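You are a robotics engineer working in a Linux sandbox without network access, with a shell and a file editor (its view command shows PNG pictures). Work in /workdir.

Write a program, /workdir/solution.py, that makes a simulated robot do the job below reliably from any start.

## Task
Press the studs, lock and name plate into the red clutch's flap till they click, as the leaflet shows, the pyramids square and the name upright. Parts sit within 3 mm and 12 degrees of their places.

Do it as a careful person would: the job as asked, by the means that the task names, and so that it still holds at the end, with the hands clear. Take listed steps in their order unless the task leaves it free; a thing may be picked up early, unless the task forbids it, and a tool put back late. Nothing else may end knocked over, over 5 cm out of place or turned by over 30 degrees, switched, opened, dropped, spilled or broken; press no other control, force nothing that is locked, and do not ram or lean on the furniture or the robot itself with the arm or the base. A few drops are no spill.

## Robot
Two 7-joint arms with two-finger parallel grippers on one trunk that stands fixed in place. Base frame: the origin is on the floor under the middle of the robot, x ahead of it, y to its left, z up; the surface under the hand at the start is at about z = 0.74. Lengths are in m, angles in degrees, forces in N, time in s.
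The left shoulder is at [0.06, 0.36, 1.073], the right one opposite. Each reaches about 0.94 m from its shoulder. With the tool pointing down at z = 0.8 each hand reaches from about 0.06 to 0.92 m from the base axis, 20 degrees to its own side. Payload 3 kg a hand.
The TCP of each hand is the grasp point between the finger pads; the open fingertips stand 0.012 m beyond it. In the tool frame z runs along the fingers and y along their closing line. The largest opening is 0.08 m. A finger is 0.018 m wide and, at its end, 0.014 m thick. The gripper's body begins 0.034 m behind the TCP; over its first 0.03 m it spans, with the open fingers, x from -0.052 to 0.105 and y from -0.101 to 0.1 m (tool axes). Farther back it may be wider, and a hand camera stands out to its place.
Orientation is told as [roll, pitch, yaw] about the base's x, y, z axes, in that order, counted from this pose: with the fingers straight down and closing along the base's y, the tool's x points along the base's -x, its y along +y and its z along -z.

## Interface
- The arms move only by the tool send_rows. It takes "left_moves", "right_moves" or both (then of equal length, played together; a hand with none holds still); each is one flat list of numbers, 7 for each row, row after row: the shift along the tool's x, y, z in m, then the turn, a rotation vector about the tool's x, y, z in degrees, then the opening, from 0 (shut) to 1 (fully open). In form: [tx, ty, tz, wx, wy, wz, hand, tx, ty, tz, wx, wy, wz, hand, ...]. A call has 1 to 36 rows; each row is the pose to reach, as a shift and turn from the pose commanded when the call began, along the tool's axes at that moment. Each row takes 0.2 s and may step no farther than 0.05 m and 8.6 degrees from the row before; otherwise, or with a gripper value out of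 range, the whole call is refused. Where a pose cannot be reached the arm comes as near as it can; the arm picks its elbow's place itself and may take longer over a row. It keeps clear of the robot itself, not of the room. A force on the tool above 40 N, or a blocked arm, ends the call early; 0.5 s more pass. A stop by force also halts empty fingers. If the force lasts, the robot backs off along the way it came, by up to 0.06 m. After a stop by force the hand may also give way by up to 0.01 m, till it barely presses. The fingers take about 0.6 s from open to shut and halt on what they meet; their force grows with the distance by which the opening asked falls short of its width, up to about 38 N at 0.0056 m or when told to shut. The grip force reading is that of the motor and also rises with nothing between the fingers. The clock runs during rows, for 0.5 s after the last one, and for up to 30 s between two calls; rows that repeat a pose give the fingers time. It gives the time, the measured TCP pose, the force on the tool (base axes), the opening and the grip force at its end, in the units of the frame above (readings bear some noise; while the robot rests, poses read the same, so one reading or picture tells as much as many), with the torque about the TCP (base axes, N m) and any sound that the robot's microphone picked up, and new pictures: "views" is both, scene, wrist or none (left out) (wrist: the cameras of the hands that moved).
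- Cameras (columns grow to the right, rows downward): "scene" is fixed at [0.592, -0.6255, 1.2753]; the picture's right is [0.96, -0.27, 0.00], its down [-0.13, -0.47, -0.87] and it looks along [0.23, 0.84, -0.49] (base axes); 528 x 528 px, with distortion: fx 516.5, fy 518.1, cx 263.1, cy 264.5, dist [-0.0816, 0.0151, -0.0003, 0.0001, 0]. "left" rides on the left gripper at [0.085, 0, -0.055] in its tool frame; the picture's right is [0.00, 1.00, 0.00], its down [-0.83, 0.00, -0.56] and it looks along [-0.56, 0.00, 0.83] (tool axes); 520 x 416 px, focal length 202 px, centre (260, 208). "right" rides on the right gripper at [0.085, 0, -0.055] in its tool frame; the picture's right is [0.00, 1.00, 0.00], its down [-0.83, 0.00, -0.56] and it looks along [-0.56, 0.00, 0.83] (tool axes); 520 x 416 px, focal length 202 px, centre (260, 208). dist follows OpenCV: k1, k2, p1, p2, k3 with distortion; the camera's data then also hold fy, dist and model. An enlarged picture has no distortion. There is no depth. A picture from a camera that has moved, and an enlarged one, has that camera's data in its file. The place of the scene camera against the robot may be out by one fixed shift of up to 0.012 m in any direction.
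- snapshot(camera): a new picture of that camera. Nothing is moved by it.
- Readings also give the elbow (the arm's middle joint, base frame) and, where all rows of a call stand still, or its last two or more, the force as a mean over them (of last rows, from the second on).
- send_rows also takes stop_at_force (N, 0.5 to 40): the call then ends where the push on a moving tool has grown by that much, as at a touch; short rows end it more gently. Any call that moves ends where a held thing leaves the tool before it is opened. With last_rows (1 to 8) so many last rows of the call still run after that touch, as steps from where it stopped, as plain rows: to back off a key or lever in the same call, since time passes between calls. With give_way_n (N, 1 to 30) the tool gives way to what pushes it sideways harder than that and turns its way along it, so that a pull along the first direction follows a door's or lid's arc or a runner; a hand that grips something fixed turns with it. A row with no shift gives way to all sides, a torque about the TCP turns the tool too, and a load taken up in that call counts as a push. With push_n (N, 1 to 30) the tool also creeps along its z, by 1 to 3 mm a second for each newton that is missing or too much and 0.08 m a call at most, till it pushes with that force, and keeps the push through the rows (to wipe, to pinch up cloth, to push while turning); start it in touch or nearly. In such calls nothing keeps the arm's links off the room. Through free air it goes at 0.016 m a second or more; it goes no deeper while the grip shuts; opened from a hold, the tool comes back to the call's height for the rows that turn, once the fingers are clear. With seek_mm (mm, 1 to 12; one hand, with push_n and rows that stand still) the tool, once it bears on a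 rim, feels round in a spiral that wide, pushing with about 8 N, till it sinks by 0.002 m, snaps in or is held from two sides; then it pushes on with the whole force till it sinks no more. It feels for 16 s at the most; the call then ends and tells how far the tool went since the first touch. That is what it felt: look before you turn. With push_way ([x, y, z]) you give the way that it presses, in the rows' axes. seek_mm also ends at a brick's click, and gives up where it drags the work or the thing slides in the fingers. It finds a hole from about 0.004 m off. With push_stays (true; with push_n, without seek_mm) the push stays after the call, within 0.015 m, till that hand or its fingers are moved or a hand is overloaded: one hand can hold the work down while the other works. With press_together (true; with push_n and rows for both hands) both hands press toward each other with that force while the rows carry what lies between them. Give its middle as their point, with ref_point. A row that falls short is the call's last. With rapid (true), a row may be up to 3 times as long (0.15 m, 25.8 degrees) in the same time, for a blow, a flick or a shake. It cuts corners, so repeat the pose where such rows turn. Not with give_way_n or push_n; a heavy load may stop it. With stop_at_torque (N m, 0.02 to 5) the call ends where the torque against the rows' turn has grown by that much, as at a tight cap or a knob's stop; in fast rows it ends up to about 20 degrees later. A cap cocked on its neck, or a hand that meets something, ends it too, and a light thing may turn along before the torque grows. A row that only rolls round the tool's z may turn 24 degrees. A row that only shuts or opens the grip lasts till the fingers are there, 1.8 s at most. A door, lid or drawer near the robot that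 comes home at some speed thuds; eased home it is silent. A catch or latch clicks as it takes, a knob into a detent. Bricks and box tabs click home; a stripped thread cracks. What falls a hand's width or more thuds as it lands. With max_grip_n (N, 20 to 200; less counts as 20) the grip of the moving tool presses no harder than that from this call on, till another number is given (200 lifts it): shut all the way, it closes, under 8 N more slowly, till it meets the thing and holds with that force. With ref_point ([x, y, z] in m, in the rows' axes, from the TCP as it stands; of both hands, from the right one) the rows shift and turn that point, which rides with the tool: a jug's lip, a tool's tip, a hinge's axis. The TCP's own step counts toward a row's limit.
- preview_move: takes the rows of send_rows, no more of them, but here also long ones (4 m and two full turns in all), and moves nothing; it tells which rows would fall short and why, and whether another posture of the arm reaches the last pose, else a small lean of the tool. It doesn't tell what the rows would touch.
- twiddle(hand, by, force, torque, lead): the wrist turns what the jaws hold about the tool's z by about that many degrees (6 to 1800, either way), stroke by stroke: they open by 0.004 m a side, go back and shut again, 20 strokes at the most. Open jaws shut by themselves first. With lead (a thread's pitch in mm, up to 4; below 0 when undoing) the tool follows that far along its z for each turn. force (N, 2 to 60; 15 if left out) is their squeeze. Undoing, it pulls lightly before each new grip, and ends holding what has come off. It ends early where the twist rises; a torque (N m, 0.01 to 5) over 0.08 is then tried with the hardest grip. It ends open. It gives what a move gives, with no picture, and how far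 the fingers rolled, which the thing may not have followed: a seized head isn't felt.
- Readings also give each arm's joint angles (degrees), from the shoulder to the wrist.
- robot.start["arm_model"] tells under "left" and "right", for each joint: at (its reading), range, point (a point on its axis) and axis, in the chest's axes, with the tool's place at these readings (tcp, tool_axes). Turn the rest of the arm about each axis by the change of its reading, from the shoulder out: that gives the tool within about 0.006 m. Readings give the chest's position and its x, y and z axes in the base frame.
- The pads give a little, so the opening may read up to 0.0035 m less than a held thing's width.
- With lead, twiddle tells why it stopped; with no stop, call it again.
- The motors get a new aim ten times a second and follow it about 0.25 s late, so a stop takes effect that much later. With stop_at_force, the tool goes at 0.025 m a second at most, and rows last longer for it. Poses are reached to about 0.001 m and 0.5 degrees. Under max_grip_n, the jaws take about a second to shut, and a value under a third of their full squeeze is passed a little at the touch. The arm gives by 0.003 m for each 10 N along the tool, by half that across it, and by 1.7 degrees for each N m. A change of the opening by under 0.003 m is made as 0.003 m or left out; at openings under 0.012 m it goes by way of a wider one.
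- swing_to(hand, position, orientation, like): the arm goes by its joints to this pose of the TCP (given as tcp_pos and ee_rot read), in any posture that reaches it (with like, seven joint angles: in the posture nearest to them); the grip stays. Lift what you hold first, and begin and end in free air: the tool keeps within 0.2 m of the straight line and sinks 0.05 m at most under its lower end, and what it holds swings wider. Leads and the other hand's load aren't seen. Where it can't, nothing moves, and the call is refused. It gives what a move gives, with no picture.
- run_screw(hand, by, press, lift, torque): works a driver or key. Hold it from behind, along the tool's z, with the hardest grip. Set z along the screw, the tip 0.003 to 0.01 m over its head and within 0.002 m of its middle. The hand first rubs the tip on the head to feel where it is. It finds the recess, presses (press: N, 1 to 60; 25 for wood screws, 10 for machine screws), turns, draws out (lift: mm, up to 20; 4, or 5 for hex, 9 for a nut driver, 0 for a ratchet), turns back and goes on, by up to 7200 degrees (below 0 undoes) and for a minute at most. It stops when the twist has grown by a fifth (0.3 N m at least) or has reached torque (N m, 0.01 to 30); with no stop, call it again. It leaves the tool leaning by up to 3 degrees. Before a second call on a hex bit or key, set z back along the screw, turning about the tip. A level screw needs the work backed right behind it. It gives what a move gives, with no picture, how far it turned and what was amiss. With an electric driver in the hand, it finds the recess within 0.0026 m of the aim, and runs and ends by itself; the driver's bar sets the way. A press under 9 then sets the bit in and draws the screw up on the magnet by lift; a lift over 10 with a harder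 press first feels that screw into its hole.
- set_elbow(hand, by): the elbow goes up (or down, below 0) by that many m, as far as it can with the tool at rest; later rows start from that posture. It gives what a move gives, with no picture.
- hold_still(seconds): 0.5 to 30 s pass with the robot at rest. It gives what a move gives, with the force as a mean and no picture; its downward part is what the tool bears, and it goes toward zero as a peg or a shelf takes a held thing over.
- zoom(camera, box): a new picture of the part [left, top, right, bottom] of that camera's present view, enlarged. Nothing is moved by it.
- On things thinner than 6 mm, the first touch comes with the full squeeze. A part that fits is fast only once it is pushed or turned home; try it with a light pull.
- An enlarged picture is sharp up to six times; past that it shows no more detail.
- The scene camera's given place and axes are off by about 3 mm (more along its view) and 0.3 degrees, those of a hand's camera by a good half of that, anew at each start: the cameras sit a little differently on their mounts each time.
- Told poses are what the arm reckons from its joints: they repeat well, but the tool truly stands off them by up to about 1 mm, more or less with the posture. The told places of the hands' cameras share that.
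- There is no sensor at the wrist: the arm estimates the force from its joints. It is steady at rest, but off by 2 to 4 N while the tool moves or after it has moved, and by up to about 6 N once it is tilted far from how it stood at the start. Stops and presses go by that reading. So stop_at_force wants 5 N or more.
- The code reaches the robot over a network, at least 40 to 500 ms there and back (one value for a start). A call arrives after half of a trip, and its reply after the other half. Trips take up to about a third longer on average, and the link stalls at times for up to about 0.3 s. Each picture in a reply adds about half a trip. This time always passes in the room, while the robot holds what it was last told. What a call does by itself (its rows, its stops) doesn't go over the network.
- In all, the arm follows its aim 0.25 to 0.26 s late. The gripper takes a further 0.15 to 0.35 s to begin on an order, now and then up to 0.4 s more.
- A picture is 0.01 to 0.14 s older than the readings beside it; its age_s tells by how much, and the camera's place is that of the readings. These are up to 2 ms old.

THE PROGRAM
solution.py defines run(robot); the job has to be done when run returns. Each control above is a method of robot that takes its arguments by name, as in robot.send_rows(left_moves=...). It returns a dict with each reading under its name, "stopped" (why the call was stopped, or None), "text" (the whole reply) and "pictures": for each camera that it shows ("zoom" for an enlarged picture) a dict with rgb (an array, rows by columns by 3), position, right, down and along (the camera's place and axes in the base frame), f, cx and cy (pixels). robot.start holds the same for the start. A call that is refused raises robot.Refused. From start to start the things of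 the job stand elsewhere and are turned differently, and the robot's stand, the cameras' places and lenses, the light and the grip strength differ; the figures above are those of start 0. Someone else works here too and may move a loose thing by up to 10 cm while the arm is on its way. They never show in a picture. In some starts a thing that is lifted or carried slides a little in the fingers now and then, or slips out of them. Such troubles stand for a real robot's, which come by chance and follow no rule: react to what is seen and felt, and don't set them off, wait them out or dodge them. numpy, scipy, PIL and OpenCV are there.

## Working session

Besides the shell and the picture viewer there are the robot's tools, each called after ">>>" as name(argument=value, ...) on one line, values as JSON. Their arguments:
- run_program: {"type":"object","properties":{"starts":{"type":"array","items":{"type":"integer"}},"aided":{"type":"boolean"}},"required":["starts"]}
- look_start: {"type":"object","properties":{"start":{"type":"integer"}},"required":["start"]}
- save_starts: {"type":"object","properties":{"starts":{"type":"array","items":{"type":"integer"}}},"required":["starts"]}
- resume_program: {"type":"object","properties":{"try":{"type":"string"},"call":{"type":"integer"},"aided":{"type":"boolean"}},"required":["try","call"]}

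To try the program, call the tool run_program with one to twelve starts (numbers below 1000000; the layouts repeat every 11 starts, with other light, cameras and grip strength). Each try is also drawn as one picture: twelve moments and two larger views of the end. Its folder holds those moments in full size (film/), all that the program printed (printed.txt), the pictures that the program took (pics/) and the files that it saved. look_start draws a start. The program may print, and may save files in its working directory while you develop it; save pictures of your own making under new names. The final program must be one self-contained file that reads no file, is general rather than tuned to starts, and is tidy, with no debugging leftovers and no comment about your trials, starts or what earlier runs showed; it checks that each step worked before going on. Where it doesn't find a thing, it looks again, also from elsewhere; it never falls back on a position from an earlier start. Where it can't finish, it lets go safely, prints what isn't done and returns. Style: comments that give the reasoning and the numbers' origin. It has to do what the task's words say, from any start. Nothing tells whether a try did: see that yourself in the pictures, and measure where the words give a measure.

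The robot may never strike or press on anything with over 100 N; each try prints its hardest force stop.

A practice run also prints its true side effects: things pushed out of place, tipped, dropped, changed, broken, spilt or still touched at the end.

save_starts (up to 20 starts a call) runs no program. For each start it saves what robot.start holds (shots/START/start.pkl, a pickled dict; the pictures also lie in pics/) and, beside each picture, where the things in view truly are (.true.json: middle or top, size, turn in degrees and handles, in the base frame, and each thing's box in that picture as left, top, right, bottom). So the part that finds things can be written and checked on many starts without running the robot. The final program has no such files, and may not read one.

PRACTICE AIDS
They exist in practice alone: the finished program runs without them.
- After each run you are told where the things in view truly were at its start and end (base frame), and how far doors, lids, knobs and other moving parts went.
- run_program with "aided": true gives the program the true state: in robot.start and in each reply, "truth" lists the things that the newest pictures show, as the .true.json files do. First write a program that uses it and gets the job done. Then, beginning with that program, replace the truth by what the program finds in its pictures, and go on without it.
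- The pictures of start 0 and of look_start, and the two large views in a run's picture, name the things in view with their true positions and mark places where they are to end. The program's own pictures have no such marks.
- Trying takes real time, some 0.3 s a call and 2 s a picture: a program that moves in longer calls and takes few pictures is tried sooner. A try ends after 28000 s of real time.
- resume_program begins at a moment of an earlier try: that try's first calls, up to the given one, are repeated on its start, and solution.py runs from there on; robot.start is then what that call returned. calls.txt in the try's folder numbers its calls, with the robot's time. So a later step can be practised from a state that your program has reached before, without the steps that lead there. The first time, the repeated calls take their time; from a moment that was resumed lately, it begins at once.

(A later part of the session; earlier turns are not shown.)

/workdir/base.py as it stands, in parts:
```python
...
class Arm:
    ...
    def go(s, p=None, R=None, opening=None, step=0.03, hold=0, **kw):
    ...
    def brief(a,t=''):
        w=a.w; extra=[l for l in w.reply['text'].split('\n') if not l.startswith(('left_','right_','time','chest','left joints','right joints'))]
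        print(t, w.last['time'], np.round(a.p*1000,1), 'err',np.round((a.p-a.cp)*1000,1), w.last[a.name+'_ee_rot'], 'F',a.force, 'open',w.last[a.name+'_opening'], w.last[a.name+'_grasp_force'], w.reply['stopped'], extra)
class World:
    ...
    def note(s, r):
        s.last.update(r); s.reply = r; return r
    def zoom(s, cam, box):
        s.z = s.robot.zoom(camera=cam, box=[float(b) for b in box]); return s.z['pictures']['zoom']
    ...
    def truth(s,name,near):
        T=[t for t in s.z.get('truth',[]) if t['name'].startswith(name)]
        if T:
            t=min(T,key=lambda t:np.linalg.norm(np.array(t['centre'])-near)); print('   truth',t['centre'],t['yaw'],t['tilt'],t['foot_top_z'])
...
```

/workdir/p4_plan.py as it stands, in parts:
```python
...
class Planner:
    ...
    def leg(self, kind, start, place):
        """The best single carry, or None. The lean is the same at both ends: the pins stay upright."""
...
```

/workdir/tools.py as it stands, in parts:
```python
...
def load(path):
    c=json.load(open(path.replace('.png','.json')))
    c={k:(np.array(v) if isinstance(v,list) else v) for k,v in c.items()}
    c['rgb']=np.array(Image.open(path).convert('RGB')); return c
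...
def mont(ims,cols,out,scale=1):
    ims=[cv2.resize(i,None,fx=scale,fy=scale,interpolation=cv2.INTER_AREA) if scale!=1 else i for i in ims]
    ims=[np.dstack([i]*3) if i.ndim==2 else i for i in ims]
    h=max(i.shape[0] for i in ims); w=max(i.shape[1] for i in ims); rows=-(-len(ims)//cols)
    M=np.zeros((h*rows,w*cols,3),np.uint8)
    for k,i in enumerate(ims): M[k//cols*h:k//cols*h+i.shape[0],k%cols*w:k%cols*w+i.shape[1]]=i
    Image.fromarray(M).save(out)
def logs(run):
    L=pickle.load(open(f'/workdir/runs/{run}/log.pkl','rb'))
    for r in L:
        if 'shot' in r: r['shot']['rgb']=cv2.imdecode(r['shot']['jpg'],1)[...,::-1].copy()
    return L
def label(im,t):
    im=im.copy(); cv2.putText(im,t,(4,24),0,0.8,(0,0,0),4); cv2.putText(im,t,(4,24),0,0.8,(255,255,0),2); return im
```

>>> run_program(starts=[0,1,4,5,6,7,8,9,10,11,12,14], aided=true)

```text
start 0: the program ran to its end; ended at 97 s after 46 calls; force stops 0; side effects: none; picture: runs/011_start0/film.png
truly, at the start (base frame, m): pyramid stud middle [0.771, 0.426, 0.767], turned -90.0 degrees; pyramid stud middle [0.771, 0.38, 0.767], turned -90.0 degrees; pyramid stud middle [0.771, 0.334, 0.767], turned -90.0 degrees; pyramid stud middle [0.771, 0.288, 0.767], turned -90.0 degrees; dome stud middle [0.771, -0.044, 0.767], turned -90.0 degrees; dome stud middle [0.771, -0.09, 0.767], turned -90.0 degrees; dome stud middle [0.771, -0.136, 0.767], turned -90.0 degrees; dome stud middle [0.771, -0.182, 0.767], turned -90.0 degrees; cone stud middle [0.851, 0.393, 0.768], turned -90.0 degrees; cone stud middle [0.851, 0.347, 0.768], turned -90.0 degrees; cone stud middle [0.851, 0.301, 0.768], turned -90.0 degrees; turn lock middle [0.851, -0.067, 0.77], turned -90.0 degrees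; name plate middle [0.851, -0.153, 0.764], turned -90.0 degrees; box clutch middle [0.786, 0.122, 0.771], turned -90.0 degrees; clutch board middle [0.826, 0.122, 0.752], turned -90.0 degrees
truly, at the end (base frame, m): pyramid stud middle [0.771, 0.426, 0.767], turned -90.0 degrees; pyramid stud middle [0.771, 0.38, 0.767], turned -90.0 degrees; pyramid stud middle [0.771, 0.334, 0.767], turned -90.0 degrees; pyramid stud middle [0.771, 0.288, 0.767], turned -90.0 degrees; dome stud middle [0.771, -0.044, 0.767], turned -90.0 degrees; dome stud middle [0.771, -0.09, 0.767], turned -90.0 degrees; dome stud middle [0.771, -0.136, 0.767], turned -90.0 degrees; dome stud middle [0.771, -0.182, 0.767], turned -90.0 degrees; cone stud middle [0.851, 0.393, 0.768], turned -90.0 degrees; cone stud middle [0.837, 0.35, 0.759], turned -62.0 degrees; cone stud middle [0.794, 0.059, 0.794], turned -101.0 degrees; turn lock middle [0.851, -0.067, 0.77], turned -90.0 degrees; name plate middle [0.851, -0.153, 0.764], turned -90.0 degrees; box clutch middle [0.786, 0.122, 0.771], turned -90.0 degrees; clutch board middle [0.826, 0.122, 0.752], turned -90.0 degrees; studded clutch leaflet middle [1.098, 0.022, 0.873], turned -92.0 degrees
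Not finished: the left hand was stopped: stopped in row 4 (left hand): the held thing left the tool; the commanded pose is now the measured one

start 1: the program ran to its end; ended at 379 s after 232 calls; force stops 0; side effects: none; picture: runs/011_start1/film.png
truly, at the start (base frame, m): pyramid stud middle [0.771, 0.426, 0.767], turned -90.0 degrees; pyramid stud middle [0.771, 0.38, 0.767], turned -90.0 degrees; pyramid stud middle [0.771, 0.334, 0.767], turned -90.0 degrees; pyramid stud middle [0.771, 0.288, 0.767], turned -90.0 degrees; dome stud middle [0.771, -0.044, 0.767], turned -90.0 degrees; dome stud middle [0.771, -0.09, 0.767], turned -90.0 degrees; dome stud middle [0.771, -0.136, 0.767], turned -90.0 degrees; dome stud middle [0.771, -0.182, 0.767], turned -90.0 degrees; cone stud middle [0.851, 0.393, 0.768], turned -90.0 degrees; cone stud middle [0.851, 0.347, 0.768], turned -90.0 degrees; cone stud middle [0.851, 0.301, 0.768], turned -90.0 degrees; turn lock middle [0.851, -0.067, 0.77], turned -90.0 degrees; name plate middle [0.851, -0.153, 0.764], turned -90.0 degrees; box clutch middle [0.786, 0.122, 0.771], turned -90.0 degrees
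truly, at the end (base frame, m): pyramid stud middle [0.825, 0.042, 0.793], turned -90.0 degrees; pyramid stud middle [0.763, 0.042, 0.793], turned -90.0 degrees; pyramid stud middle [0.763, 0.202, 0.793], turned -90.0 degrees; pyramid stud middle [0.825, 0.202, 0.793], turned -91.0 degrees; dome stud middle [0.825, 0.169, 0.793], turned -30.0 degrees; dome stud middle [0.763, 0.169, 0.793], turned -19.0 degrees; dome stud middle [0.763, 0.075, 0.793], turned -40.0 degrees; dome stud middle [0.825, 0.075, 0.793], turned -41.0 degrees; cone stud middle [0.794, 0.186, 0.794], turned -105.0 degrees; cone stud middle [0.794, 0.122, 0.794], turned -110.0 degrees; cone stud middle [0.794, 0.059, 0.794], turned -100.0 degrees; turn lock middle [0.763, 0.122, 0.796], turned -90.0 degrees; name plate middle [0.825, 0.122, 0.79], turned -90.0 degrees
truly, parts that move: parcel scale switch turns from -7 (shut) to 7 (open) degrees: -7 at the start, -7 to -7 on the way, -7 at the end

start 4: the program ran to its end; ended at 349 s after 215 calls; force stops 0; side effects: none; picture: runs/011_start4/film.png
truly, at the start (base frame, m): pyramid stud middle [0.771, 0.276, 0.767], turned -90.0 degrees; pyramid stud middle [0.771, 0.23, 0.767], turned -90.0 degrees; pyramid stud middle [0.771, 0.184, 0.767], turned -90.0 degrees; pyramid stud middle [0.771, 0.138, 0.767], turned -90.0 degrees; dome stud middle [0.771, -0.194, 0.767], turned -90.0 degrees; dome stud middle [0.771, -0.24, 0.767], turned -90.0 degrees; dome stud middle [0.771, -0.286, 0.767], turned -90.0 degrees; dome stud middle [0.771, -0.332, 0.767], turned -90.0 degrees; cone stud middle [0.851, 0.243, 0.768], turned -90.0 degrees; cone stud middle [0.851, 0.197, 0.768], turned -90.0 degrees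; cone stud middle [0.851, 0.151, 0.768], turned -90.0 degrees; turn lock middle [0.851, -0.217, 0.77], turned -90.0 degrees; name plate middle [0.851, -0.303, 0.764], turned -90.0 degrees; box clutch middle [0.786, -0.028, 0.771], turned -90.0 degrees; clutch board middle [0.826, -0.028, 0.752], turned -90.0 degrees
truly, at the end (base frame, m): pyramid stud middle [0.825, -0.108, 0.793], turned -89.0 degrees; pyramid stud middle [0.763, -0.108, 0.793], turned -90.0 degrees; pyramid stud middle [0.762, 0.052, 0.793], turned -90.0 degrees; pyramid stud middle [0.824, 0.052, 0.793], turned -90.0 degrees; dome stud middle [0.824, 0.019, 0.793], turned -65.0 degrees; dome stud middle [0.763, -0.075, 0.793], turned -101.0 degrees; dome stud middle [0.825, -0.075, 0.793], turned -135.0 degrees; dome stud middle [0.762, 0.019, 0.793], turned -49.0 degrees; cone stud middle [0.793, 0.036, 0.794], turned -104.0 degrees; cone stud middle [0.794, -0.028, 0.794], turned -109.0 degrees; cone stud middle [0.794, -0.091, 0.794], turned -105.0 degrees; turn lock middle [0.763, -0.028, 0.796], turned -90.0 degrees; name plate middle [0.825, -0.028, 0.79], turned -90.0 degrees
truly, parts that move: parcel scale switch turns from -7 (shut) to 7 (open) degrees: -7 at the start, -7 to -7 on the way, -7 at the end

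start 5: the program ran to its end; ended at 371 s after 230 calls; force stops 0; side effects: none; picture: runs/011_start5/film.png
truly, at the start (base frame, m): pyramid stud middle [0.771, 0.326, 0.767], turned -90.0 degrees; pyramid stud middle [0.771, 0.28, 0.767], turned -90.0 degrees; pyramid stud middle [0.771, 0.234, 0.767], turned -90.0 degrees; pyramid stud middle [0.771, 0.188, 0.767], turned -90.0 degrees; dome stud middle [0.771, -0.144, 0.767], turned -90.0 degrees; dome stud middle [0.771, -0.19, 0.767], turned -90.0 degrees; dome stud middle [0.771, -0.236, 0.767], turned -90.0 degrees; dome stud middle [0.771, -0.282, 0.767], turned -90.0 degrees; cone stud middle [0.851, 0.293, 0.768], turned -90.0 degrees; cone stud middle [0.851, 0.247, 0.768], turned -90.0 degrees; cone stud middle [0.851, 0.201, 0.768], turned -90.0 degrees; turn lock middle [0.851, -0.167, 0.77], turned -90.0 degrees; name plate middle [0.851, -0.253, 0.764], turned -90.0 degrees; box clutch middle [0.786, 0.022, 0.771], turned -90.0 degrees
truly, at the end (base frame, m): pyramid stud middle [0.827, -0.058, 0.793], turned -90.0 degrees; pyramid stud middle [0.765, -0.058, 0.793], turned -89.0 degrees; pyramid stud middle [0.764, 0.102, 0.793], turned -90.0 degrees; pyramid stud middle [0.826, 0.102, 0.793], turned -90.0 degrees; dome stud middle [0.764, 0.069, 0.793], turned -65.0 degrees; dome stud middle [0.765, -0.025, 0.793], turned -44.0 degrees; dome stud middle [0.826, 0.069, 0.793], turned 40.0 degrees; dome stud middle [0.827, -0.025, 0.793], turned -40.0 degrees; cone stud middle [0.796, -0.041, 0.794], turned -112.0 degrees; cone stud middle [0.796, 0.022, 0.794], turned -104.0 degrees; cone stud middle [0.795, 0.086, 0.794], turned -99.0 degrees; turn lock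 middle [0.765, 0.022, 0.796], turned -90.0 degrees; name plate middle [0.827, 0.022, 0.79], turned -90.0 degrees; parcel scale switch middle [0.75, -0.704, 0.945], turned to -7.0 degrees (shut -7.0, open 7.0)
truly, parts that move: parcel scale switch turns from -7 (shut) to 7 (open) degrees: -7 at the start, -7 to -7 on the way, -7 at the end

start 6: the program ran to its end; ended at 459 s after 235 calls; force stops 0; side effects: none; picture: runs/011_start6/film.png
truly, at the start (base frame, m): pyramid stud middle [0.771, 0.426, 0.767], turned -90.0 degrees; pyramid stud middle [0.771, 0.38, 0.767], turned -90.0 degrees; pyramid stud middle [0.771, 0.334, 0.767], turned -90.0 degrees; pyramid stud middle [0.771, 0.288, 0.767], turned -90.0 degrees; dome stud middle [0.771, -0.044, 0.767], turned -90.0 degrees; dome stud middle [0.771, -0.09, 0.767], turned -90.0 degrees; dome stud middle [0.771, -0.136, 0.767], turned -90.0 degrees; dome stud middle [0.771, -0.182, 0.767], turned -90.0 degrees; cone stud middle [0.851, 0.393, 0.768], turned -90.0 degrees; cone stud middle [0.851, 0.347, 0.768], turned -90.0 degrees; cone stud middle [0.851, 0.301, 0.768], turned -90.0 degrees; turn lock middle [0.851, -0.067, 0.77], turned -90.0 degrees; name plate middle [0.851, -0.153, 0.764], turned -90.0 degrees
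truly, at the end (base frame, m): pyramid stud middle [0.764, 0.202, 0.793], turned -90.0 degrees; pyramid stud middle [0.763, 0.042, 0.793], turned -90.0 degrees; pyramid stud middle [0.825, 0.042, 0.793], turned -91.0 degrees; pyramid stud middle [0.826, 0.202, 0.793], turned -90.0 degrees; dome stud middle [0.826, 0.169, 0.793], turned -7.0 degrees; dome stud middle [0.764, 0.169, 0.793], turned -21.0 degrees; dome stud middle [0.763, 0.075, 0.793], turned -40.0 degrees; dome stud middle [0.825, 0.075, 0.793], turned -41.0 degrees; cone stud middle [0.795, 0.185, 0.794], turned -105.0 degrees; cone stud middle [0.795, 0.122, 0.794], turned -111.0 degrees; cone stud middle [0.794, 0.058, 0.794], turned -104.0 degrees; turn lock middle [0.764, 0.122, 0.796], turned -91.0 degrees; name plate middle [0.826, 0.122, 0.79], turned -91.0 degrees
truly, parts that move: parcel scale switch turns from -7 (shut) to 7 (open) degrees: -7 at the start, -7 to -7 on the way, -7 at the end

start 7: the program ran to its end; ended at 385 s after 230 calls; force stops 0; side effects: none; picture: runs/011_start7/film.png
truly, at the start (base frame, m): pyramid stud middle [0.771, 0.326, 0.767], turned -90.0 degrees; pyramid stud middle [0.771, 0.28, 0.767], turned -90.0 degrees; pyramid stud middle [0.771, 0.234, 0.767], turned -90.0 degrees; pyramid stud middle [0.771, 0.188, 0.767], turned -90.0 degrees; dome stud middle [0.771, -0.144, 0.767], turned -90.0 degrees; dome stud middle [0.771, -0.19, 0.767], turned -90.0 degrees; dome stud middle [0.771, -0.236, 0.767], turned -90.0 degrees; dome stud middle [0.771, -0.282, 0.767], turned -90.0 degrees; cone stud middle [0.851, 0.293, 0.768], turned -90.0 degrees; cone stud middle [0.851, 0.247, 0.768], turned -90.0 degrees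; cone stud middle [0.851, 0.201, 0.768], turned -90.0 degrees; turn lock middle [0.851, -0.167, 0.77], turned -90.0 degrees; name plate middle [0.851, -0.253, 0.764], turned -90.0 degrees; box clutch middle [0.786, 0.022, 0.771], turned -90.0 degrees
truly, at the end (base frame, m): pyramid stud middle [0.823, -0.058, 0.793], turned -89.0 degrees; pyramid stud middle [0.761, -0.058, 0.793], turned -90.0 degrees; pyramid stud middle [0.761, 0.102, 0.793], turned -90.0 degrees; pyramid stud middle [0.823, 0.102, 0.793], turned -90.0 degrees; dome stud middle [0.761, 0.069, 0.793], turned -66.0 degrees; dome stud middle [0.761, -0.025, 0.793], turned -45.0 degrees; dome stud middle [0.823, 0.069, 0.793], turned 39.0 degrees; dome stud middle [0.823, -0.025, 0.793], turned -40.0 degrees; cone stud middle [0.792, -0.042, 0.794], turned -90.0 degrees; cone stud middle [0.792, 0.022, 0.794], turned -104.0 degrees; cone stud middle [0.792, 0.085, 0.794], turned -98.0 degrees; turn lock middle [0.761, 0.022, 0.796], turned -90.0 degrees; name plate middle [0.823, 0.022, 0.79], turned -90.0 degrees
truly, parts that move: parcel scale switch turns from -7 (shut) to 7 (open) degrees: -7 at the start, -7 to -7 on the way, -7 at the end

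start 8: the program ran to its end; ended at 387 s after 229 calls; force stops 0; side effects: none; picture: runs/011_start8/film.png
truly, at the start (base frame, m): pyramid stud middle [0.771, 0.326, 0.767], turned -90.0 degrees; pyramid stud middle [0.771, 0.28, 0.767], turned -90.0 degrees; pyramid stud middle [0.771, 0.234, 0.767], turned -90.0 degrees; pyramid stud middle [0.771, 0.188, 0.767], turned -90.0 degrees; dome stud middle [0.771, -0.144, 0.767], turned -90.0 degrees; dome stud middle [0.771, -0.19, 0.767], turned -90.0 degrees; dome stud middle [0.771, -0.236, 0.767], turned -90.0 degrees; dome stud middle [0.771, -0.282, 0.767], turned -90.0 degrees; cone stud middle [0.851, 0.293, 0.768], turned -90.0 degrees; cone stud middle [0.851, 0.247, 0.768], turned -90.0 degrees; cone stud middle [0.851, 0.201, 0.768], turned -90.0 degrees; turn lock middle [0.851, -0.167, 0.77], turned -90.0 degrees; name plate middle [0.851, -0.253, 0.764], turned -90.0 degrees; box clutch middle [0.786, 0.022, 0.771], turned -90.0 degrees
truly, at the end (base frame, m): pyramid stud middle [0.825, -0.058, 0.793], turned -90.0 degrees; pyramid stud middle [0.763, -0.058, 0.793], turned -90.0 degrees; pyramid stud middle [0.763, 0.102, 0.793], turned -90.0 degrees; pyramid stud middle [0.825, 0.102, 0.793], turned -89.0 degrees; dome stud middle [0.763, 0.069, 0.793], turned -65.0 degrees; dome stud middle [0.763, -0.025, 0.793], turned -45.0 degrees; dome stud middle [0.825, 0.069, 0.793], turned 44.0 degrees; dome stud middle [0.825, -0.025, 0.793], turned -41.0 degrees; cone stud middle [0.794, -0.042, 0.794], turned -112.0 degrees; cone stud middle [0.794, 0.022, 0.794], turned -105.0 degrees; cone stud middle [0.794, 0.085, 0.794], turned -99.0 degrees; turn lock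 middle [0.763, 0.022, 0.796], turned -90.0 degrees; name plate middle [0.825, 0.022, 0.79], turned -90.0 degrees; parcel scale switch middle [0.75, -0.704, 0.945], turned to -7.0 degrees (shut -7.0, open 7.0)
truly, parts that move: parcel scale switch turns from -7 (shut) to 7 (open) degrees: -7 at the start, -7 to -7 on the way, -7 at the end

start 9: the program ran to its end; ended at 366 s after 229 calls; force stops 0; side effects: none; picture: runs/011_start9/film.png
truly, at the start (base frame, m): pyramid stud middle [0.771, 0.326, 0.767], turned -90.0 degrees; pyramid stud middle [0.771, 0.28, 0.767], turned -90.0 degrees; pyramid stud middle [0.771, 0.234, 0.767], turned -90.0 degrees; pyramid stud middle [0.771, 0.188, 0.767], turned -90.0 degrees; dome stud middle [0.771, -0.144, 0.767], turned -90.0 degrees; dome stud middle [0.771, -0.19, 0.767], turned -90.0 degrees; dome stud middle [0.771, -0.236, 0.767], turned -90.0 degrees; dome stud middle [0.771, -0.282, 0.767], turned -90.0 degrees; cone stud middle [0.851, 0.293, 0.768], turned -90.0 degrees; cone stud middle [0.851, 0.247, 0.768], turned -90.0 degrees; cone stud middle [0.851, 0.201, 0.768], turned -90.0 degrees; turn lock middle [0.851, -0.167, 0.77], turned -90.0 degrees; name plate middle [0.851, -0.253, 0.764], turned -90.0 degrees; box clutch middle [0.786, 0.022, 0.771], turned -90.0 degrees
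truly, at the end (base frame, m): pyramid stud middle [0.826, -0.058, 0.793], turned -90.0 degrees; pyramid stud middle [0.764, -0.058, 0.793], turned -91.0 degrees; pyramid stud middle [0.763, 0.102, 0.793], turned -90.0 degrees; pyramid stud middle [0.825, 0.102, 0.793], turned -90.0 degrees; dome stud middle [0.763, 0.069, 0.793], turned -65.0 degrees; dome stud middle [0.764, -0.025, 0.793], turned -45.0 degrees; dome stud middle [0.825, 0.069, 0.793], turned 38.0 degrees; dome stud middle [0.826, -0.025, 0.793], turned -40.0 degrees; cone stud middle [0.795, -0.042, 0.794], turned -111.0 degrees; cone stud middle [0.794, 0.022, 0.794], turned -105.0 degrees; cone stud middle [0.794, 0.085, 0.794], turned -98.0 degrees; turn lock middle [0.763, 0.022, 0.796], turned -90.0 degrees; name plate middle [0.825, 0.022, 0.79], turned -90.0 degrees

start 10: the program ran to its end; ended at 370 s after 231 calls; force stops 0; side effects: none; picture: runs/011_start10/film.png
truly, at the start (base frame, m): pyramid stud middle [0.771, 0.326, 0.767], turned -90.0 degrees; pyramid stud middle [0.771, 0.28, 0.767], turned -90.0 degrees; pyramid stud middle [0.771, 0.234, 0.767], turned -90.0 degrees; pyramid stud middle [0.771, 0.188, 0.767], turned -90.0 degrees; dome stud middle [0.771, -0.144, 0.767], turned -90.0 degrees; dome stud middle [0.771, -0.19, 0.767], turned -90.0 degrees; dome stud middle [0.771, -0.236, 0.767], turned -90.0 degrees; dome stud middle [0.771, -0.282, 0.767], turned -90.0 degrees; cone stud middle [0.851, 0.293, 0.768], turned -90.0 degrees; cone stud middle [0.851, 0.247, 0.768], turned -90.0 degrees; cone stud middle [0.851, 0.201, 0.768], turned -90.0 degrees; turn lock middle [0.851, -0.167, 0.77], turned -90.0 degrees; name plate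 middle [0.851, -0.253, 0.764], turned -90.0 degrees
truly, at the end (base frame, m): pyramid stud middle [0.824, -0.058, 0.793], turned -90.0 degrees; pyramid stud middle [0.762, -0.058, 0.793], turned -90.0 degrees; pyramid stud middle [0.762, 0.102, 0.793], turned -90.0 degrees; pyramid stud middle [0.824, 0.102, 0.793], turned -90.0 degrees; dome stud middle [0.762, 0.069, 0.793], turned -65.0 degrees; dome stud middle [0.762, -0.025, 0.793], turned -45.0 degrees; dome stud middle [0.824, 0.069, 0.793], turned 41.0 degrees; dome stud middle [0.824, -0.025, 0.793], turned -40.0 degrees; cone stud middle [0.793, -0.041, 0.794], turned -110.0 degrees; cone stud middle [0.793, 0.022, 0.794], turned -104.0 degrees; cone stud middle [0.793, 0.086, 0.794], turned -98.0 degrees; turn lock middle [0.762, 0.022, 0.796], turned -90.0 degrees; name plate middle [0.824, 0.022, 0.79], turned -90.0 degrees
truly, parts that move: parcel scale switch turns from -7 (shut) to 7 (open) degrees: -7 at the start, -7 to -7 on the way, -7 at the end

start 11: the program ran to its end; ended at 351 s after 217 calls; force stops 0; side effects: none; picture: runs/011_start11/film.png
truly, at the start (base frame, m): pyramid stud middle [0.771, 0.426, 0.767], turned -90.0 degrees; pyramid stud middle [0.771, 0.38, 0.767], turned -90.0 degrees; pyramid stud middle [0.771, 0.334, 0.767], turned -90.0 degrees; pyramid stud middle [0.771, 0.288, 0.767], turned -90.0 degrees; dome stud middle [0.771, -0.044, 0.767], turned -90.0 degrees; dome stud middle [0.771, -0.09, 0.767], turned -90.0 degrees; dome stud middle [0.771, -0.136, 0.767], turned -90.0 degrees; dome stud middle [0.771, -0.182, 0.767], turned -90.0 degrees; cone stud middle [0.851, 0.393, 0.768], turned -90.0 degrees; cone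 stud middle [0.851, 0.347, 0.768], turned -90.0 degrees; cone stud middle [0.851, 0.301, 0.768], turned -90.0 degrees; turn lock middle [0.851, -0.067, 0.77], turned -90.0 degrees; name plate middle [0.851, -0.153, 0.764], turned -90.0 degrees; box clutch middle [0.786, 0.122, 0.771], turned -90.0 degrees; parcel scale switch middle [0.75, -0.604, 0.945], turned to -7.0 degrees (shut -7.0, open 7.0)
truly, at the end (base frame, m): pyramid stud middle [0.761, 0.202, 0.793], turned -89.0 degrees; pyramid stud middle [0.824, 0.042, 0.793], turned -90.0 degrees; pyramid stud middle [0.762, 0.042, 0.793], turned -89.0 degrees; pyramid stud middle [0.823, 0.202, 0.793], turned -89.0 degrees; dome stud middle [0.823, 0.169, 0.793], turned -30.0 degrees; dome stud middle [0.761, 0.169, 0.793], turned -20.0 degrees; dome stud middle [0.824, 0.075, 0.793], turned -92.0 degrees; dome stud middle [0.762, 0.075, 0.793], turned -40.0 degrees; cone stud middle [0.792, 0.186, 0.794], turned -105.0 degrees; cone stud middle [0.792, 0.122, 0.794], turned -110.0 degrees; cone stud middle [0.793, 0.059, 0.794], turned -102.0 degrees; turn lock middle [0.761, 0.122, 0.796], turned -90.0 degrees; name plate middle [0.823, 0.122, 0.79], turned -90.0 degrees; parcel scale switch middle [0.75, -0.604, 0.945], turned to -7.0 degrees (shut -7.0, open 7.0)
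truly, parts that move: parcel scale switch turns from -7 (shut) to 7 (open) degrees: -7 at the start, -7 to -7 on the way, -7 at the end

start 12: the program ran to its end; ended at 500 s after 237 calls; force stops 1, the hardest at 40 N; side effects: none; picture: runs/011_start12/film.png
truly, at the start (base frame, m): pyramid stud middle [0.771, 0.426, 0.767], turned -90.0 degrees; pyramid stud middle [0.771, 0.38, 0.767], turned -90.0 degrees; pyramid stud middle [0.771, 0.334, 0.767], turned -90.0 degrees; pyramid stud middle [0.771, 0.288, 0.767], turned -90.0 degrees; dome stud middle [0.771, -0.044, 0.767], turned -90.0 degrees; dome stud middle [0.771, -0.09, 0.767], turned -90.0 degrees; dome stud middle [0.771, -0.136, 0.767], turned -90.0 degrees; dome stud middle [0.771, -0.182, 0.767], turned -90.0 degrees; cone stud middle [0.851, 0.393, 0.768], turned -90.0 degrees; cone stud middle [0.851, 0.347, 0.768], turned -90.0 degrees; cone stud middle [0.851, 0.301, 0.768], turned -90.0 degrees; turn lock middle [0.851, -0.067, 0.77], turned -90.0 degrees; name plate middle [0.851, -0.153, 0.764], turned -90.0 degrees
truly, at the end (base frame, m): pyramid stud middle [0.826, 0.202, 0.793], turned -90.0 degrees; pyramid stud middle [0.763, 0.042, 0.793], turned -90.0 degrees; pyramid stud middle [0.825, 0.042, 0.793], turned -90.0 degrees; pyramid stud middle [0.764, 0.202, 0.793], turned -90.0 degrees; dome stud middle [0.826, 0.169, 0.793], turned -33.0 degrees; dome stud middle [0.764, 0.169, 0.793], turned -23.0 degrees; dome stud middle [0.764, 0.075, 0.793], turned -41.0 degrees; dome stud middle [0.826, 0.075, 0.793], turned -40.0 degrees; cone stud middle [0.795, 0.186, 0.794], turned -105.0 degrees; cone stud middle [0.795, 0.122, 0.794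], turned -110.0 degrees; cone stud middle [0.794, 0.059, 0.794], turned -100.0 degrees; turn lock middle [0.764, 0.122, 0.796], turned -90.0 degrees; name plate middle [0.826, 0.122, 0.79], turned -90.0 degrees
truly, parts that move: parcel scale switch turns from -7 (shut) to 7 (open) degrees: -7 at the start, -7 to -7 on the way, -7 at the end

start 14: the program ran to its end; ended at 417 s after 217 calls; force stops 0; side effects: none; picture: runs/011_start14/film.png
truly, at the start (base frame, m): pyramid stud middle [0.771, 0.276, 0.767], turned -90.0 degrees; pyramid stud middle [0.771, 0.23, 0.767], turned -90.0 degrees; pyramid stud middle [0.771, 0.184, 0.767], turned -90.0 degrees; pyramid stud middle [0.771, 0.138, 0.767], turned -90.0 degrees; dome stud middle [0.771, -0.194, 0.767], turned -90.0 degrees; dome stud middle [0.771, -0.24, 0.767], turned -90.0 degrees; dome stud middle [0.771, -0.286, 0.767], turned -90.0 degrees; dome stud middle [0.771, -0.332, 0.767], turned -90.0 degrees; cone stud middle [0.851, 0.243, 0.768], turned -90.0 degrees; cone stud middle [0.851, 0.197, 0.768], turned -90.0 degrees; cone stud middle [0.851, 0.151, 0.768], turned -90.0 degrees; turn lock middle [0.851, -0.217, 0.77], turned -90.0 degrees; name plate middle [0.851, -0.303, 0.764], turned -90.0 degrees; box clutch middle [0.786, -0.028, 0.771], turned -90.0 degrees
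truly, at the end (base frame, m): pyramid stud middle [0.823, -0.108, 0.793], turned -90.0 degrees; pyramid stud middle [0.761, -0.108, 0.793], turned -89.0 degrees; pyramid stud middle [0.761, 0.052, 0.793], turned -89.0 degrees; pyramid stud middle [0.823, 0.052, 0.793], turned -90.0 degrees; dome stud middle [0.823, 0.019, 0.793], turned -65.0 degrees; dome stud middle [0.761, -0.075, 0.793], turned -101.0 degrees; dome stud middle [0.823, -0.075, 0.793], turned -135.0 degrees; dome stud middle [0.761, 0.019, 0.793], turned -50.0 degrees; cone stud middle [0.792, 0.035, 0.794], turned -104.0 degrees; cone stud middle [0.792, -0.028, 0.794], turned -109.0 degrees; cone stud middle [0.792, -0.092, 0.794], turned -105.0 degrees; turn lock middle [0.761, -0.028, 0.796], turned -90.0 degrees; name plate middle [0.823, -0.028, 0.79], turned -90.0 degrees
```

```bash
cd /workdir
for d in runs/011_start*; do echo == $d $(grep heights $d/log.txt | cut -d' ' -f4-) $(grep "flap flap" $d/log.txt | sed 's/.*TRUE//'); grep -E "seek|stopped in|heard|click=False|stopped=False" $d/log.txt | cut -c1-230; done; tail -8 runs/011_start0/log.txt | cut -c1-250
```

```text
== runs/011_start0 seen=791.33 felt=[791.1 790.4] -flap=[ 0.8 0. -1.3] yaw -90.0
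[33] 74.8 touch near=[0.4 0.  8.8] at=[ 0.4 -0.   0.6] stopped=False
   [44] 95.7 ['stopped in row 4 (left hand): the held thing left the tool; the commanded pose is now the measured one']
== runs/011_start1 seen=790.59 felt=[790.2 790.6] -flap=[ 0.6 -1. -0.6] yaw -90.0
== runs/011_start10 seen=791.4 felt=[791.2 790.4] -flap=[ 0.6 -1.4 -1.4] yaw -90.0
== runs/011_start11 seen=790.89 felt=[790.9 790.6] -flap=[ 0.8 -0.4 -0.9] yaw -90.0
== runs/011_start12 seen=791.22 felt=[791. 791.1] -flap=[ 0.7 -0.2 -1.2] yaw -90.0
   [67] 145.5 ['stopped in row 1 (left hand): the force on the tool passed its limit at 40 N (the readings are from after the stop); the commanded pose is now the measured one']
== runs/011_start14 seen=791.82 felt=[790.6 791.1] -flap=[ 0.6 -0.6 -1.8] yaw -90.0
[60] 122.0 touch near=[-0.6  0.3  8.6] at=[0.1 0.1 0.8] stopped=False
== runs/011_start4 seen=790.62 felt=[790.5 790.6] -flap=[-0.4 0.7 -0.6] yaw -90.0
== runs/011_start5 seen=790.64 felt=[791.1 791.1] -flap=[ 0.5 0.3 -0.6] yaw -90.0
== runs/011_start6 seen=791.18 felt=[791.1 790.8] -flap=[ 0.8 0.7 -1.2] yaw -90.0
   [216] 425.8 ['the left tool went since the first touch: [0.0014, 0.0001, -0.0044]', 'stopped in row 5 (left hand): it sank and bears again, or is held from two sides; the commanded pose is now the measured one']
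[216] 425.8 seek at=[ 1.9 -0.1  2.4]
== runs/011_start7 seen=791.26 felt=[791.5 790.8] -flap=[ 0.7 -0. -1.3] yaw -90.0
   [34] 70.5 ['the left tool went since the first touch: [-0.0037, 0.0007, -0.0013]', 'stopped in row 5 (left hand): it sank and bears again, or is held from two sides; the commanded pose is now the measured one']
[34] 70.5 seek at=[-3.6  1.  -0.2]
== runs/011_start8 seen=790.97 felt=[790.7 790.4] -flap=[ 1. 0.6 -1. ] yaw -90.0
== runs/011_start9 seen=791.67 felt=[791.6 790.9] -flap=[ 0.6 0.4 -1.7] yaw -90.0
[33] 74.8 touch near=[0.4 0.  8.8] at=[ 0.4 -0.   0.6] stopped=False
[34] 77.4 press moved=[-0.1 -0.1 -2.2] click=True F=[-0.8, -0.5, 1.9],[-0.7, 0.0, -0.4]
[36] 81.1 LEG kind=cone stud hand=left tilt=20 take=0 give=-20 to=[0. 0.]
[39] 86.3 take kind=cone stud part=[851.  346.7 764.3]/0.0 was=[852.1 346.5 764.3]/0.0 filled=0.82 TRUE-part=[-0.   0.3 -0.3] yaw -90.0 tilt 0
[42] 91.1 gripped kind=cone stud part=[851.  346.7 764.3]/0.0 held=[-7.8  0.  14.4] TRUE-part=[-0.   1.3  0.7] yaw -90.0 tilt 2
   [44] 95.7 ['stopped in row 4 (left hand): the held thing left the tool; the commanded pose is now the measured one']
[45] 95.7 trouble
[46] 95.7 trouble
```

```bash
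cd /workdir; cat > st1.py <<'E'
import sys,glob,pickle,numpy as np
np.set_printoptions(precision=1,suppress=True,linewidth=200)
def true(r):
    T=[t for t in r.get('truth',[]) if t['name']==r['kind']]
    if not T: return None,None
    t=min(T,key=lambda t:np.linalg.norm(np.array(t['centre'])-r['part'][0]))
    return (np.array([*t['centre'][:2],t['foot_top_z'][0]+.006])-r['part'][0])*1000,t
S={}
for d in sorted(glob.glob(f'runs/{sys.argv[1]}_start*')):
    L=pickle.load(open(d+'/log.pkl','rb')); big=[]
    for r in L:
        if r['tag']=='LEG': leg=r
        if r['tag'] in('take','gripped','give'):
            e,t=true(r)
            if e is None: continue
            S.setdefault((r['tag'],r['kind']),[]).append([*e,t['tilt']])
            if r['tag']=='gripped': e0=e
            if r['tag']=='give' and (np.abs(e-e0).max()>2 or t['tilt']>2): big.append((r['call'],r['kind'],e0,e,t['tilt']))
        if r['tag']=='touch': S.setdefault(('touch',leg['kind']),[]).append([*r['at'],0])
        if r['tag']=='press': S.setdefault(('press',leg['kind']),[]).append([*r['moved'],0])
    print(d,big)
for k in sorted(S): a=np.array(S[k]); print(k,len(a),'mean',a.mean(0),'sd',a.std(0),'min',a.min(0),'max',a.max(0))
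E
python3 st1.py 011
```

```text
runs/011_start0 []
runs/011_start1 [(31, 'cone stud', array([-0.2,  0. ,  0.1]), array([-0.2, -0.2,  0.2]), 4)]
runs/011_start10 [(44, 'cone stud', array([ 0.3, -0.4, -0.3]), array([ 0.4, -0.2, -0.1]), 3)]
runs/011_start11 [(44, 'cone stud', array([-0.2, -0.2, -0.2]), array([-1.4, -1.3, -0.2]), 4)]
runs/011_start12 [(176, 'dome stud', array([-0.6,  0.8, -0.5]), array([0.3, 0.1, 0.1]), 4)]
runs/011_start14 []
runs/011_start4 []
runs/011_start5 []
runs/011_start6 []
runs/011_start7 [(31, 'cone stud', array([-0.3,  0.2, -0.6]), array([ 0.4, -0.2, -0.9]), 4), (127, 'dome stud', array([-0.3,  0.8,  0.4]), array([ 0.3, -1.4,  0.2]), 0), (209, 'pyramid stud', array([-0. ,  0.2, -0.6]), array([-0.1,  0. , -0.2]), 4)]
runs/011_start8 [(195, 'pyramid stud', array([ 0.1,  1.4, -0. ]), array([1.2, 0.2, 0.5]), 3)]
runs/011_start9 [(45, 'cone stud', array([-0.6,  0.3, -0.7]), array([-0. ,  0.1, -0.8]), 4)]
('give', 'cone stud') 34 mean [-0.2  0.1 -0.2  1. ] sd [0.4 0.6 0.5 1.4] min [-1.4 -1.3 -0.9  0. ] max [0.6 1.6 0.8 4. ]
('give', 'dome stud') 52 mean [-0.2 -0.6 -0.1  0.3] sd [0.6 0.8 0.5 0.7] min [-1.4 -3.1 -1.1  0. ] max [1.3 1.6 1.4 4. ]
('give', 'name plate') 15 mean [-1.  -0.2 -0.4  0.1] sd [0.7 0.6 0.7 0.2] min [-2.1 -1.7 -1.5  0. ] max [0.2 1.3 0.9 1. ]
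('give', 'pyramid stud') 51 mean [ 0.  -0.1 -0.1  0.4] sd [0.6 0.6 0.6 0.8] min [-1.1 -1.6 -1.5  0. ] max [1.3 1.6 0.9 4. ]
('give', 'turn lock') 11 mean [-0.8 -0.2 -0.3  0. ] sd [0.5 0.6 0.6 0. ] min [-1.7 -1.1 -1.2  0. ] max [-0.1  1.   1.3  0. ]
('gripped', 'cone stud') 35 mean [-0.2 -0.3 -0.3  0.9] sd [0.2 0.6 0.4 1.4] min [-0.6 -1.3 -0.7  0. ] max [0.3 1.3 1.  4. ]
('gripped', 'dome stud') 52 mean [-0.4 -0.2 -0.2  0.2] sd [0.5 0.7 0.4 0.7] min [-1.5 -2.5 -0.7  0. ] max [0.8 1.5 1.1 4. ]
('gripped', 'name plate') 15 mean [-0.9 -0.3 -0.5  0. ] sd [0.5 0.6 0.4 0. ] min [-1.5 -1.6 -1.2  0. ] max [-0.   1.1  0.1  0. ]
('gripped', 'pyramid stud') 51 mean [-0.1 -0.1 -0.2  0.3] sd [0.3 0.6 0.4 0.9] min [-0.6 -1.4 -0.7  0. ] max [0.8 1.6 1.  4. ]
('gripped', 'turn lock') 11 mean [-1.  -0.1 -0.3  0. ] sd [0.5 0.7 0.5 0. ] min [-1.8 -1.1 -0.7  0. ] max [-0.1  1.4  1.   0. ]
('press', 'cone stud') 34 mean [-0.1  0.  -2.1  0. ] sd [0.2 0.2 0.5 0. ] min [-0.5 -0.4 -3.4  0. ] max [ 0.6  0.4 -1.   0. ]
('press', 'dome stud') 44 mean [-0.  -0.1 -2.   0. ] sd [0.3 0.2 0.7 0. ] min [-0.5 -0.7 -4.2  0. ] max [ 1.   0.4 -0.9  0. ]
('press', 'name plate') 11 mean [ 0.7 -0.1 -3.5  0. ] sd [0.2 0.3 0.7 0. ] min [ 0.3 -0.5 -5.   0. ] max [ 1.1  0.5 -2.6  0. ]
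('press', 'pyramid stud') 44 mean [-0.1  0.  -1.9  0. ] sd [0.3 0.3 0.6 0. ] min [-0.6 -0.5 -3.6  0. ] max [ 0.5  0.8 -0.9  0. ]
('press', 'turn lock') 11 mean [ 0.3 -0.2 -2.8  0. ] sd [0.4 0.2 0.5 0. ] min [-0.2 -0.6 -3.4  0. ] max [ 1.   0.1 -2.   0. ]
('take', 'cone stud') 35 mean [-0.2 -0.6 -0.3  0. ] sd [0.2 0.5 0.3 0. ] min [-0.6 -1.4 -0.7  0. ] max [0.3 0.4 0.1 0. ]
('take', 'dome stud') 52 mean [-0.4 -0.3 -0.3  0. ] sd [0.4 0.5 0.3 0. ] min [-1.5 -1.5 -0.7  0. ] max [0.5 1.  0.4 0. ]
('take', 'name plate') 15 mean [-0.9 -0.3 -0.5  0. ] sd [0.5 0.6 0.4 0. ] min [-1.5 -1.1 -1.2  0. ] max [-0.   1.1  0.1  0. ]
('take', 'pyramid stud') 51 mean [-0.1 -0.3 -0.3  0. ] sd [0.3 0.5 0.3 0. ] min [-0.5 -1.4 -0.7  0. ] max [0.8 0.9 0.3 0. ]
('take', 'turn lock') 11 mean [-1.  -0.  -0.3  0. ] sd [0.5 0.7 0.3 0. ] min [-1.8 -1.1 -0.7  0. ] max [-0.1  1.4  0.1  0. ]
('touch', 'cone stud') 34 mean [0.2 0.1 1.1 0. ] sd [0.2 0.2 0.6 0. ] min [-0.3 -0.5  0.3  0. ] max [0.9 0.4 4.4 0. ]
('touch', 'dome stud') 52 mean [ 0.3 -0.   1.2  0. ] sd [0.3 0.3 0.4 0. ] min [-0.3 -0.6  0.2  0. ] max [0.9 0.6 3.1 0. ]
('touch', 'name plate') 15 mean [0.6 0.  1.3 0. ] sd [0.3 0.3 0.8 0. ] min [-0.  -0.6 -0.   0. ] max [1.  0.5 2.5 0. ]
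('touch', 'pyramid stud') 51 mean [ 0.1 -0.1  1.4  0. ] sd [0.3 0.3 0.9 0. ] min [-0.7 -1.   0.6  0. ] max [0.8 0.5 7.  0. ]
('touch', 'turn lock') 11 mean [ 0.5 -0.   1.2  0. ] sd [0.2 0.2 0.3 0. ] min [ 0.2 -0.3  0.3  0. ] max [0.9 0.6 1.4 0. ]
```

```bash
cd /workdir; grep -B4 -A3 "passed its limit" runs/011_start12/log.txt | cut -c1-250; echo; grep -B5 -A3 "seek at" runs/011_start7/log.txt | cut -c1-250; echo; grep -B5 -A2 "seek at" runs/011_start6/log.txt | cut -c1-250; python3 - <<'E'
from tools import *
L=[r for r in logs('011_start0') if 'shot' in r]
for r in L[-2:]: print([t for t in r['truth'] if t['name']=='cone stud'])
M=[r for r in logs('011_start7') if 'shot' in r and r['tag'] in('gripped','give')]
mont([label(r['shot']['rgb'],f"{r['call']} {r['tag']}") for r in L[-7:-1]+M[:2]],4,'v/a.png',0.6)
E
```

```text
[60] 130.7 gripped kind=cone stud part=[851.3 393.6 764.5]/0.0 held=[-8.1  0.  13.6] TRUE-part=[-0.3 -0.6 -0.5] yaw -90.0 tilt 0
[63] 136.4 give kind=cone stud part=[792.6 184.6 820.8]/0.1 flap=[794.5 121.5 791. ]/0.1 z=791.42 holes=5 held=[-8.1  0.  13.6] TRUE-part=[-0.6  0.4 -0.8] yaw -105.0 tilt 0 TRUE-flap=[ 0.5  0.5 -1. ] yaw -90.0
[65] 141.3 touch near=[0.1 0.3 8.8] at=[-0.2  0.   1.2] stopped=True
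[66] 144.2 press moved=[-0.1  0.4 -2.2] click=True F=[0.6, -0.9, 2.2],[1.0, 0.2, 2.2]
   [67] 145.5 ['stopped in row 1 (left hand): the force on the tool passed its limit at 40 N (the readings are from after the stop); the commanded pose is now the measured one']
[68] 147.4 LEG kind=name plate hand=right tilt=23 take=0 give=0 to=[-31.   0.]
[71] 154.8 take kind=name plate part=[ 851.5 -153.   764.5]/0.1 was=[ 851.9 -152.7  764.5]/-0.1 filled=0.72 TRUE-part=[-0.5  0.  -0.5] yaw -90.0 tilt 0
[74] 160.5 gripped kind=name plate part=[ 851.5 -153.   764.5]/0.1 held=[-6.7  0.  14. ] TRUE-part=[-0.5  0.  -0.5] yaw -90.0 tilt 0

[25] 49.0 take kind=cone stud part=[851.3 293.8 764.6]/0.0 was=[852.3 293.8 764.6]/0.0 filled=0.84 TRUE-part=[-0.3 -0.8 -0.6] yaw -90.0 tilt 0
[28] 52.8 gripped kind=cone stud part=[851.3 293.8 764.6]/0.0 held=[-8.   0.  14.3] TRUE-part=[-0.3  0.2 -0.6] yaw -89.0 tilt 4
[31] 57.9 give kind=cone stud part=[793.6 -41.8 819.9]/0.1 flap=[794.8  21.8 791.1]/0.1 z=790.99 holes=4 held=[-8.   0.  14.3] TRUE-part=[ 0.4 -0.2 -0.9] yaw -91.0 tilt 4 TRUE-flap=[ 0.2  0.2 -1.1] yaw -90.0
[33] 61.3 touch near=[0.4 0.  8.8] at=[0.1 0.4 4.4] stopped=True
   [34] 70.5 ['the left tool went since the first touch: [-0.0037, 0.0007, -0.0013]', 'stopped in row 5 (left hand): it sank and bears again, or is held from two sides; the commanded pose is now the measured one']
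[34] 70.5 seek at=[-3.6  1.  -0.2]
[35] 72.9 press moved=[ 0.6 -0.1 -1.5] click=True F=[-4.2, 0.4, 1.9],[-1.5, 0.8, 1.3]
[37] 75.3 LEG kind=cone stud hand=left tilt=20 take=-10 give=-20 to=[ 0.  63.5]
[39] 78.6 take kind=cone stud part=[851.4 201.8 764.6]/0.0 was=[852.2 200.9 764.6]/0.0 filled=0.83 TRUE-part=[-0.4 -0.8 -0.6] yaw -90.0 tilt 0

[207] 402.1 take kind=pyramid stud part=[771.3 426.4 764.5]/0.1 was=[772.1 423.8 764.5]/-0.1 filled=0.9 TRUE-part=[-0.3 -0.4 -0.5] yaw -90.0 tilt 0
[210] 406.7 gripped kind=pyramid stud part=[771.3 426.4 764.5]/0.1 held=[-7.4 -0.  14.4] TRUE-part=[-0.3 -0.4 -0.5] yaw -90.0 tilt 0
[213] 411.8 give kind=pyramid stud part=[761.8 202.2 821.5]/-0.1 flap=[794. 122. 791.]/-0.1 z=790.99 holes=1 held=[-7.4 -0.  14.4] TRUE-part=[-0.8 -0.2 -1.5] yaw -90.0 tilt 1 TRUE-flap=[ 0. -0. -1.] yaw -90.0
[215] 415.9 touch near=[ 0.5 -0.2  9.3] at=[ 0.2 -0.4  7. ] stopped=True
   [216] 425.8 ['the left tool went since the first touch: [0.0014, 0.0001, -0.0044]', 'stopped in row 5 (left hand): it sank and bears again, or is held from two sides; the commanded pose is now the measured one']
[216] 425.8 seek at=[ 1.9 -0.1  2.4]
[217] 428.3 press moved=[ 0.3  0.1 -3.6] click=True F=[0.2, -0.6, 1.5],[-0.2, 0.5, 0.0]
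[219] 431.6 LEG kind=pyramid stud hand=left tilt=20 take=0 give=0 to=[31. 80.]
[{'name': 'cone stud', 'centre': [0.851, 0.393, 0.768], 'size': [0.014, 0.014, 0.019], 'yaw': -90.0, 'tilt': 0, 'foot_top_z': [0.758, 0.777]}, {'name': 'cone stud', 'centre': [0.837, 0.35, 0.759], 'size': [0.014, 0.014, 0.019], 'yaw': -62.0, 'tilt': 124, 'foot_top_z': [0.746, 0.771]}, {'name': 'cone stud', 'centre': [0.794, 0.059, 0.794], 'size': [0.014, 0.014, 0.019], 'yaw': -101.0, 'tilt': 0, 'foot_top_z': [0.785, 0.804]}]
[{'name': 'cone stud', 'centre': [0.851, 0.393, 0.768], 'size': [0.014, 0.014, 0.019], 'yaw': -90.0, 'tilt': 0, 'foot_top_z': [0.758, 0.777]}, {'name': 'cone stud', 'centre': [0.837, 0.35, 0.759], 'size': [0.014, 0.014, 0.019], 'yaw': -62.0, 'tilt': 124, 'foot_top_z': [0.746, 0.771]}, {'name': 'cone stud', 'centre': [0.794, 0.059, 0.794], 'size': [0.014, 0.014, 0.019], 'yaw': -101.0, 'tilt': 0, 'foot_top_z': [0.785, 0.804]}]
```

View /workdir/v/a.png

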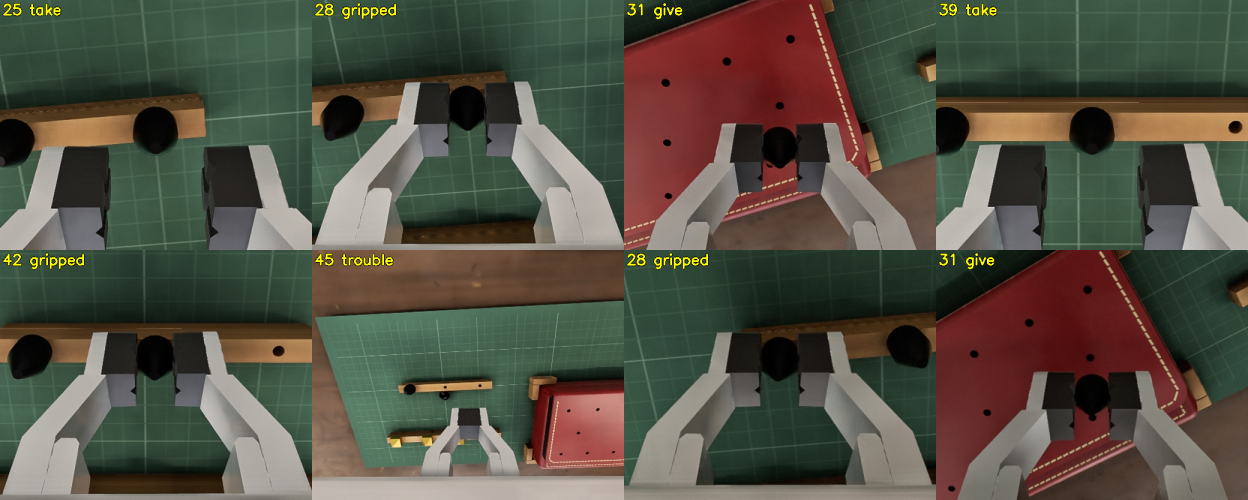

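```bash
cd /workdir; sed -n 38,46p runs/011_start0/calls.txt; cat base.py > solution.py; cat >> solution.py <<'E'

import os
def run(robot):
    print(os.getcwd(), os.path.exists('/workdir/runs/011_start0/log.pkl'), list(robot.start.keys())[:40])
    w=World(robot); L=w.left; L.open=0.0; w.reply=robot.start
    def see(t):
        L.brief(t); w.zoom('left',[205,235,315,323]); w.truth('cone',L.p)
    see('gripped')
    for k in range(3):
        L.go(L.cp+[0,0,0.004],step=0.004); see('up')
    w.note(robot.hold_still(seconds=3)); see('wait')
    for k in range(4):
        r=L.go(L.cp+[0,0,0.011],step=0.011); see('up')
    r=L.go(L.cp+[-0.05,-0.2,0],step=0.04); see('across')
E
```

```text
38 86.3 s send_rows
39 86.8 s zoom
40 89.5 s send_rows
41 91.1 s send_rows
42 91.6 s zoom
43 93.7 s send_rows
44 95.7 s send_rows
45 96.1 s snapshot
46 96.8 s snapshot
```

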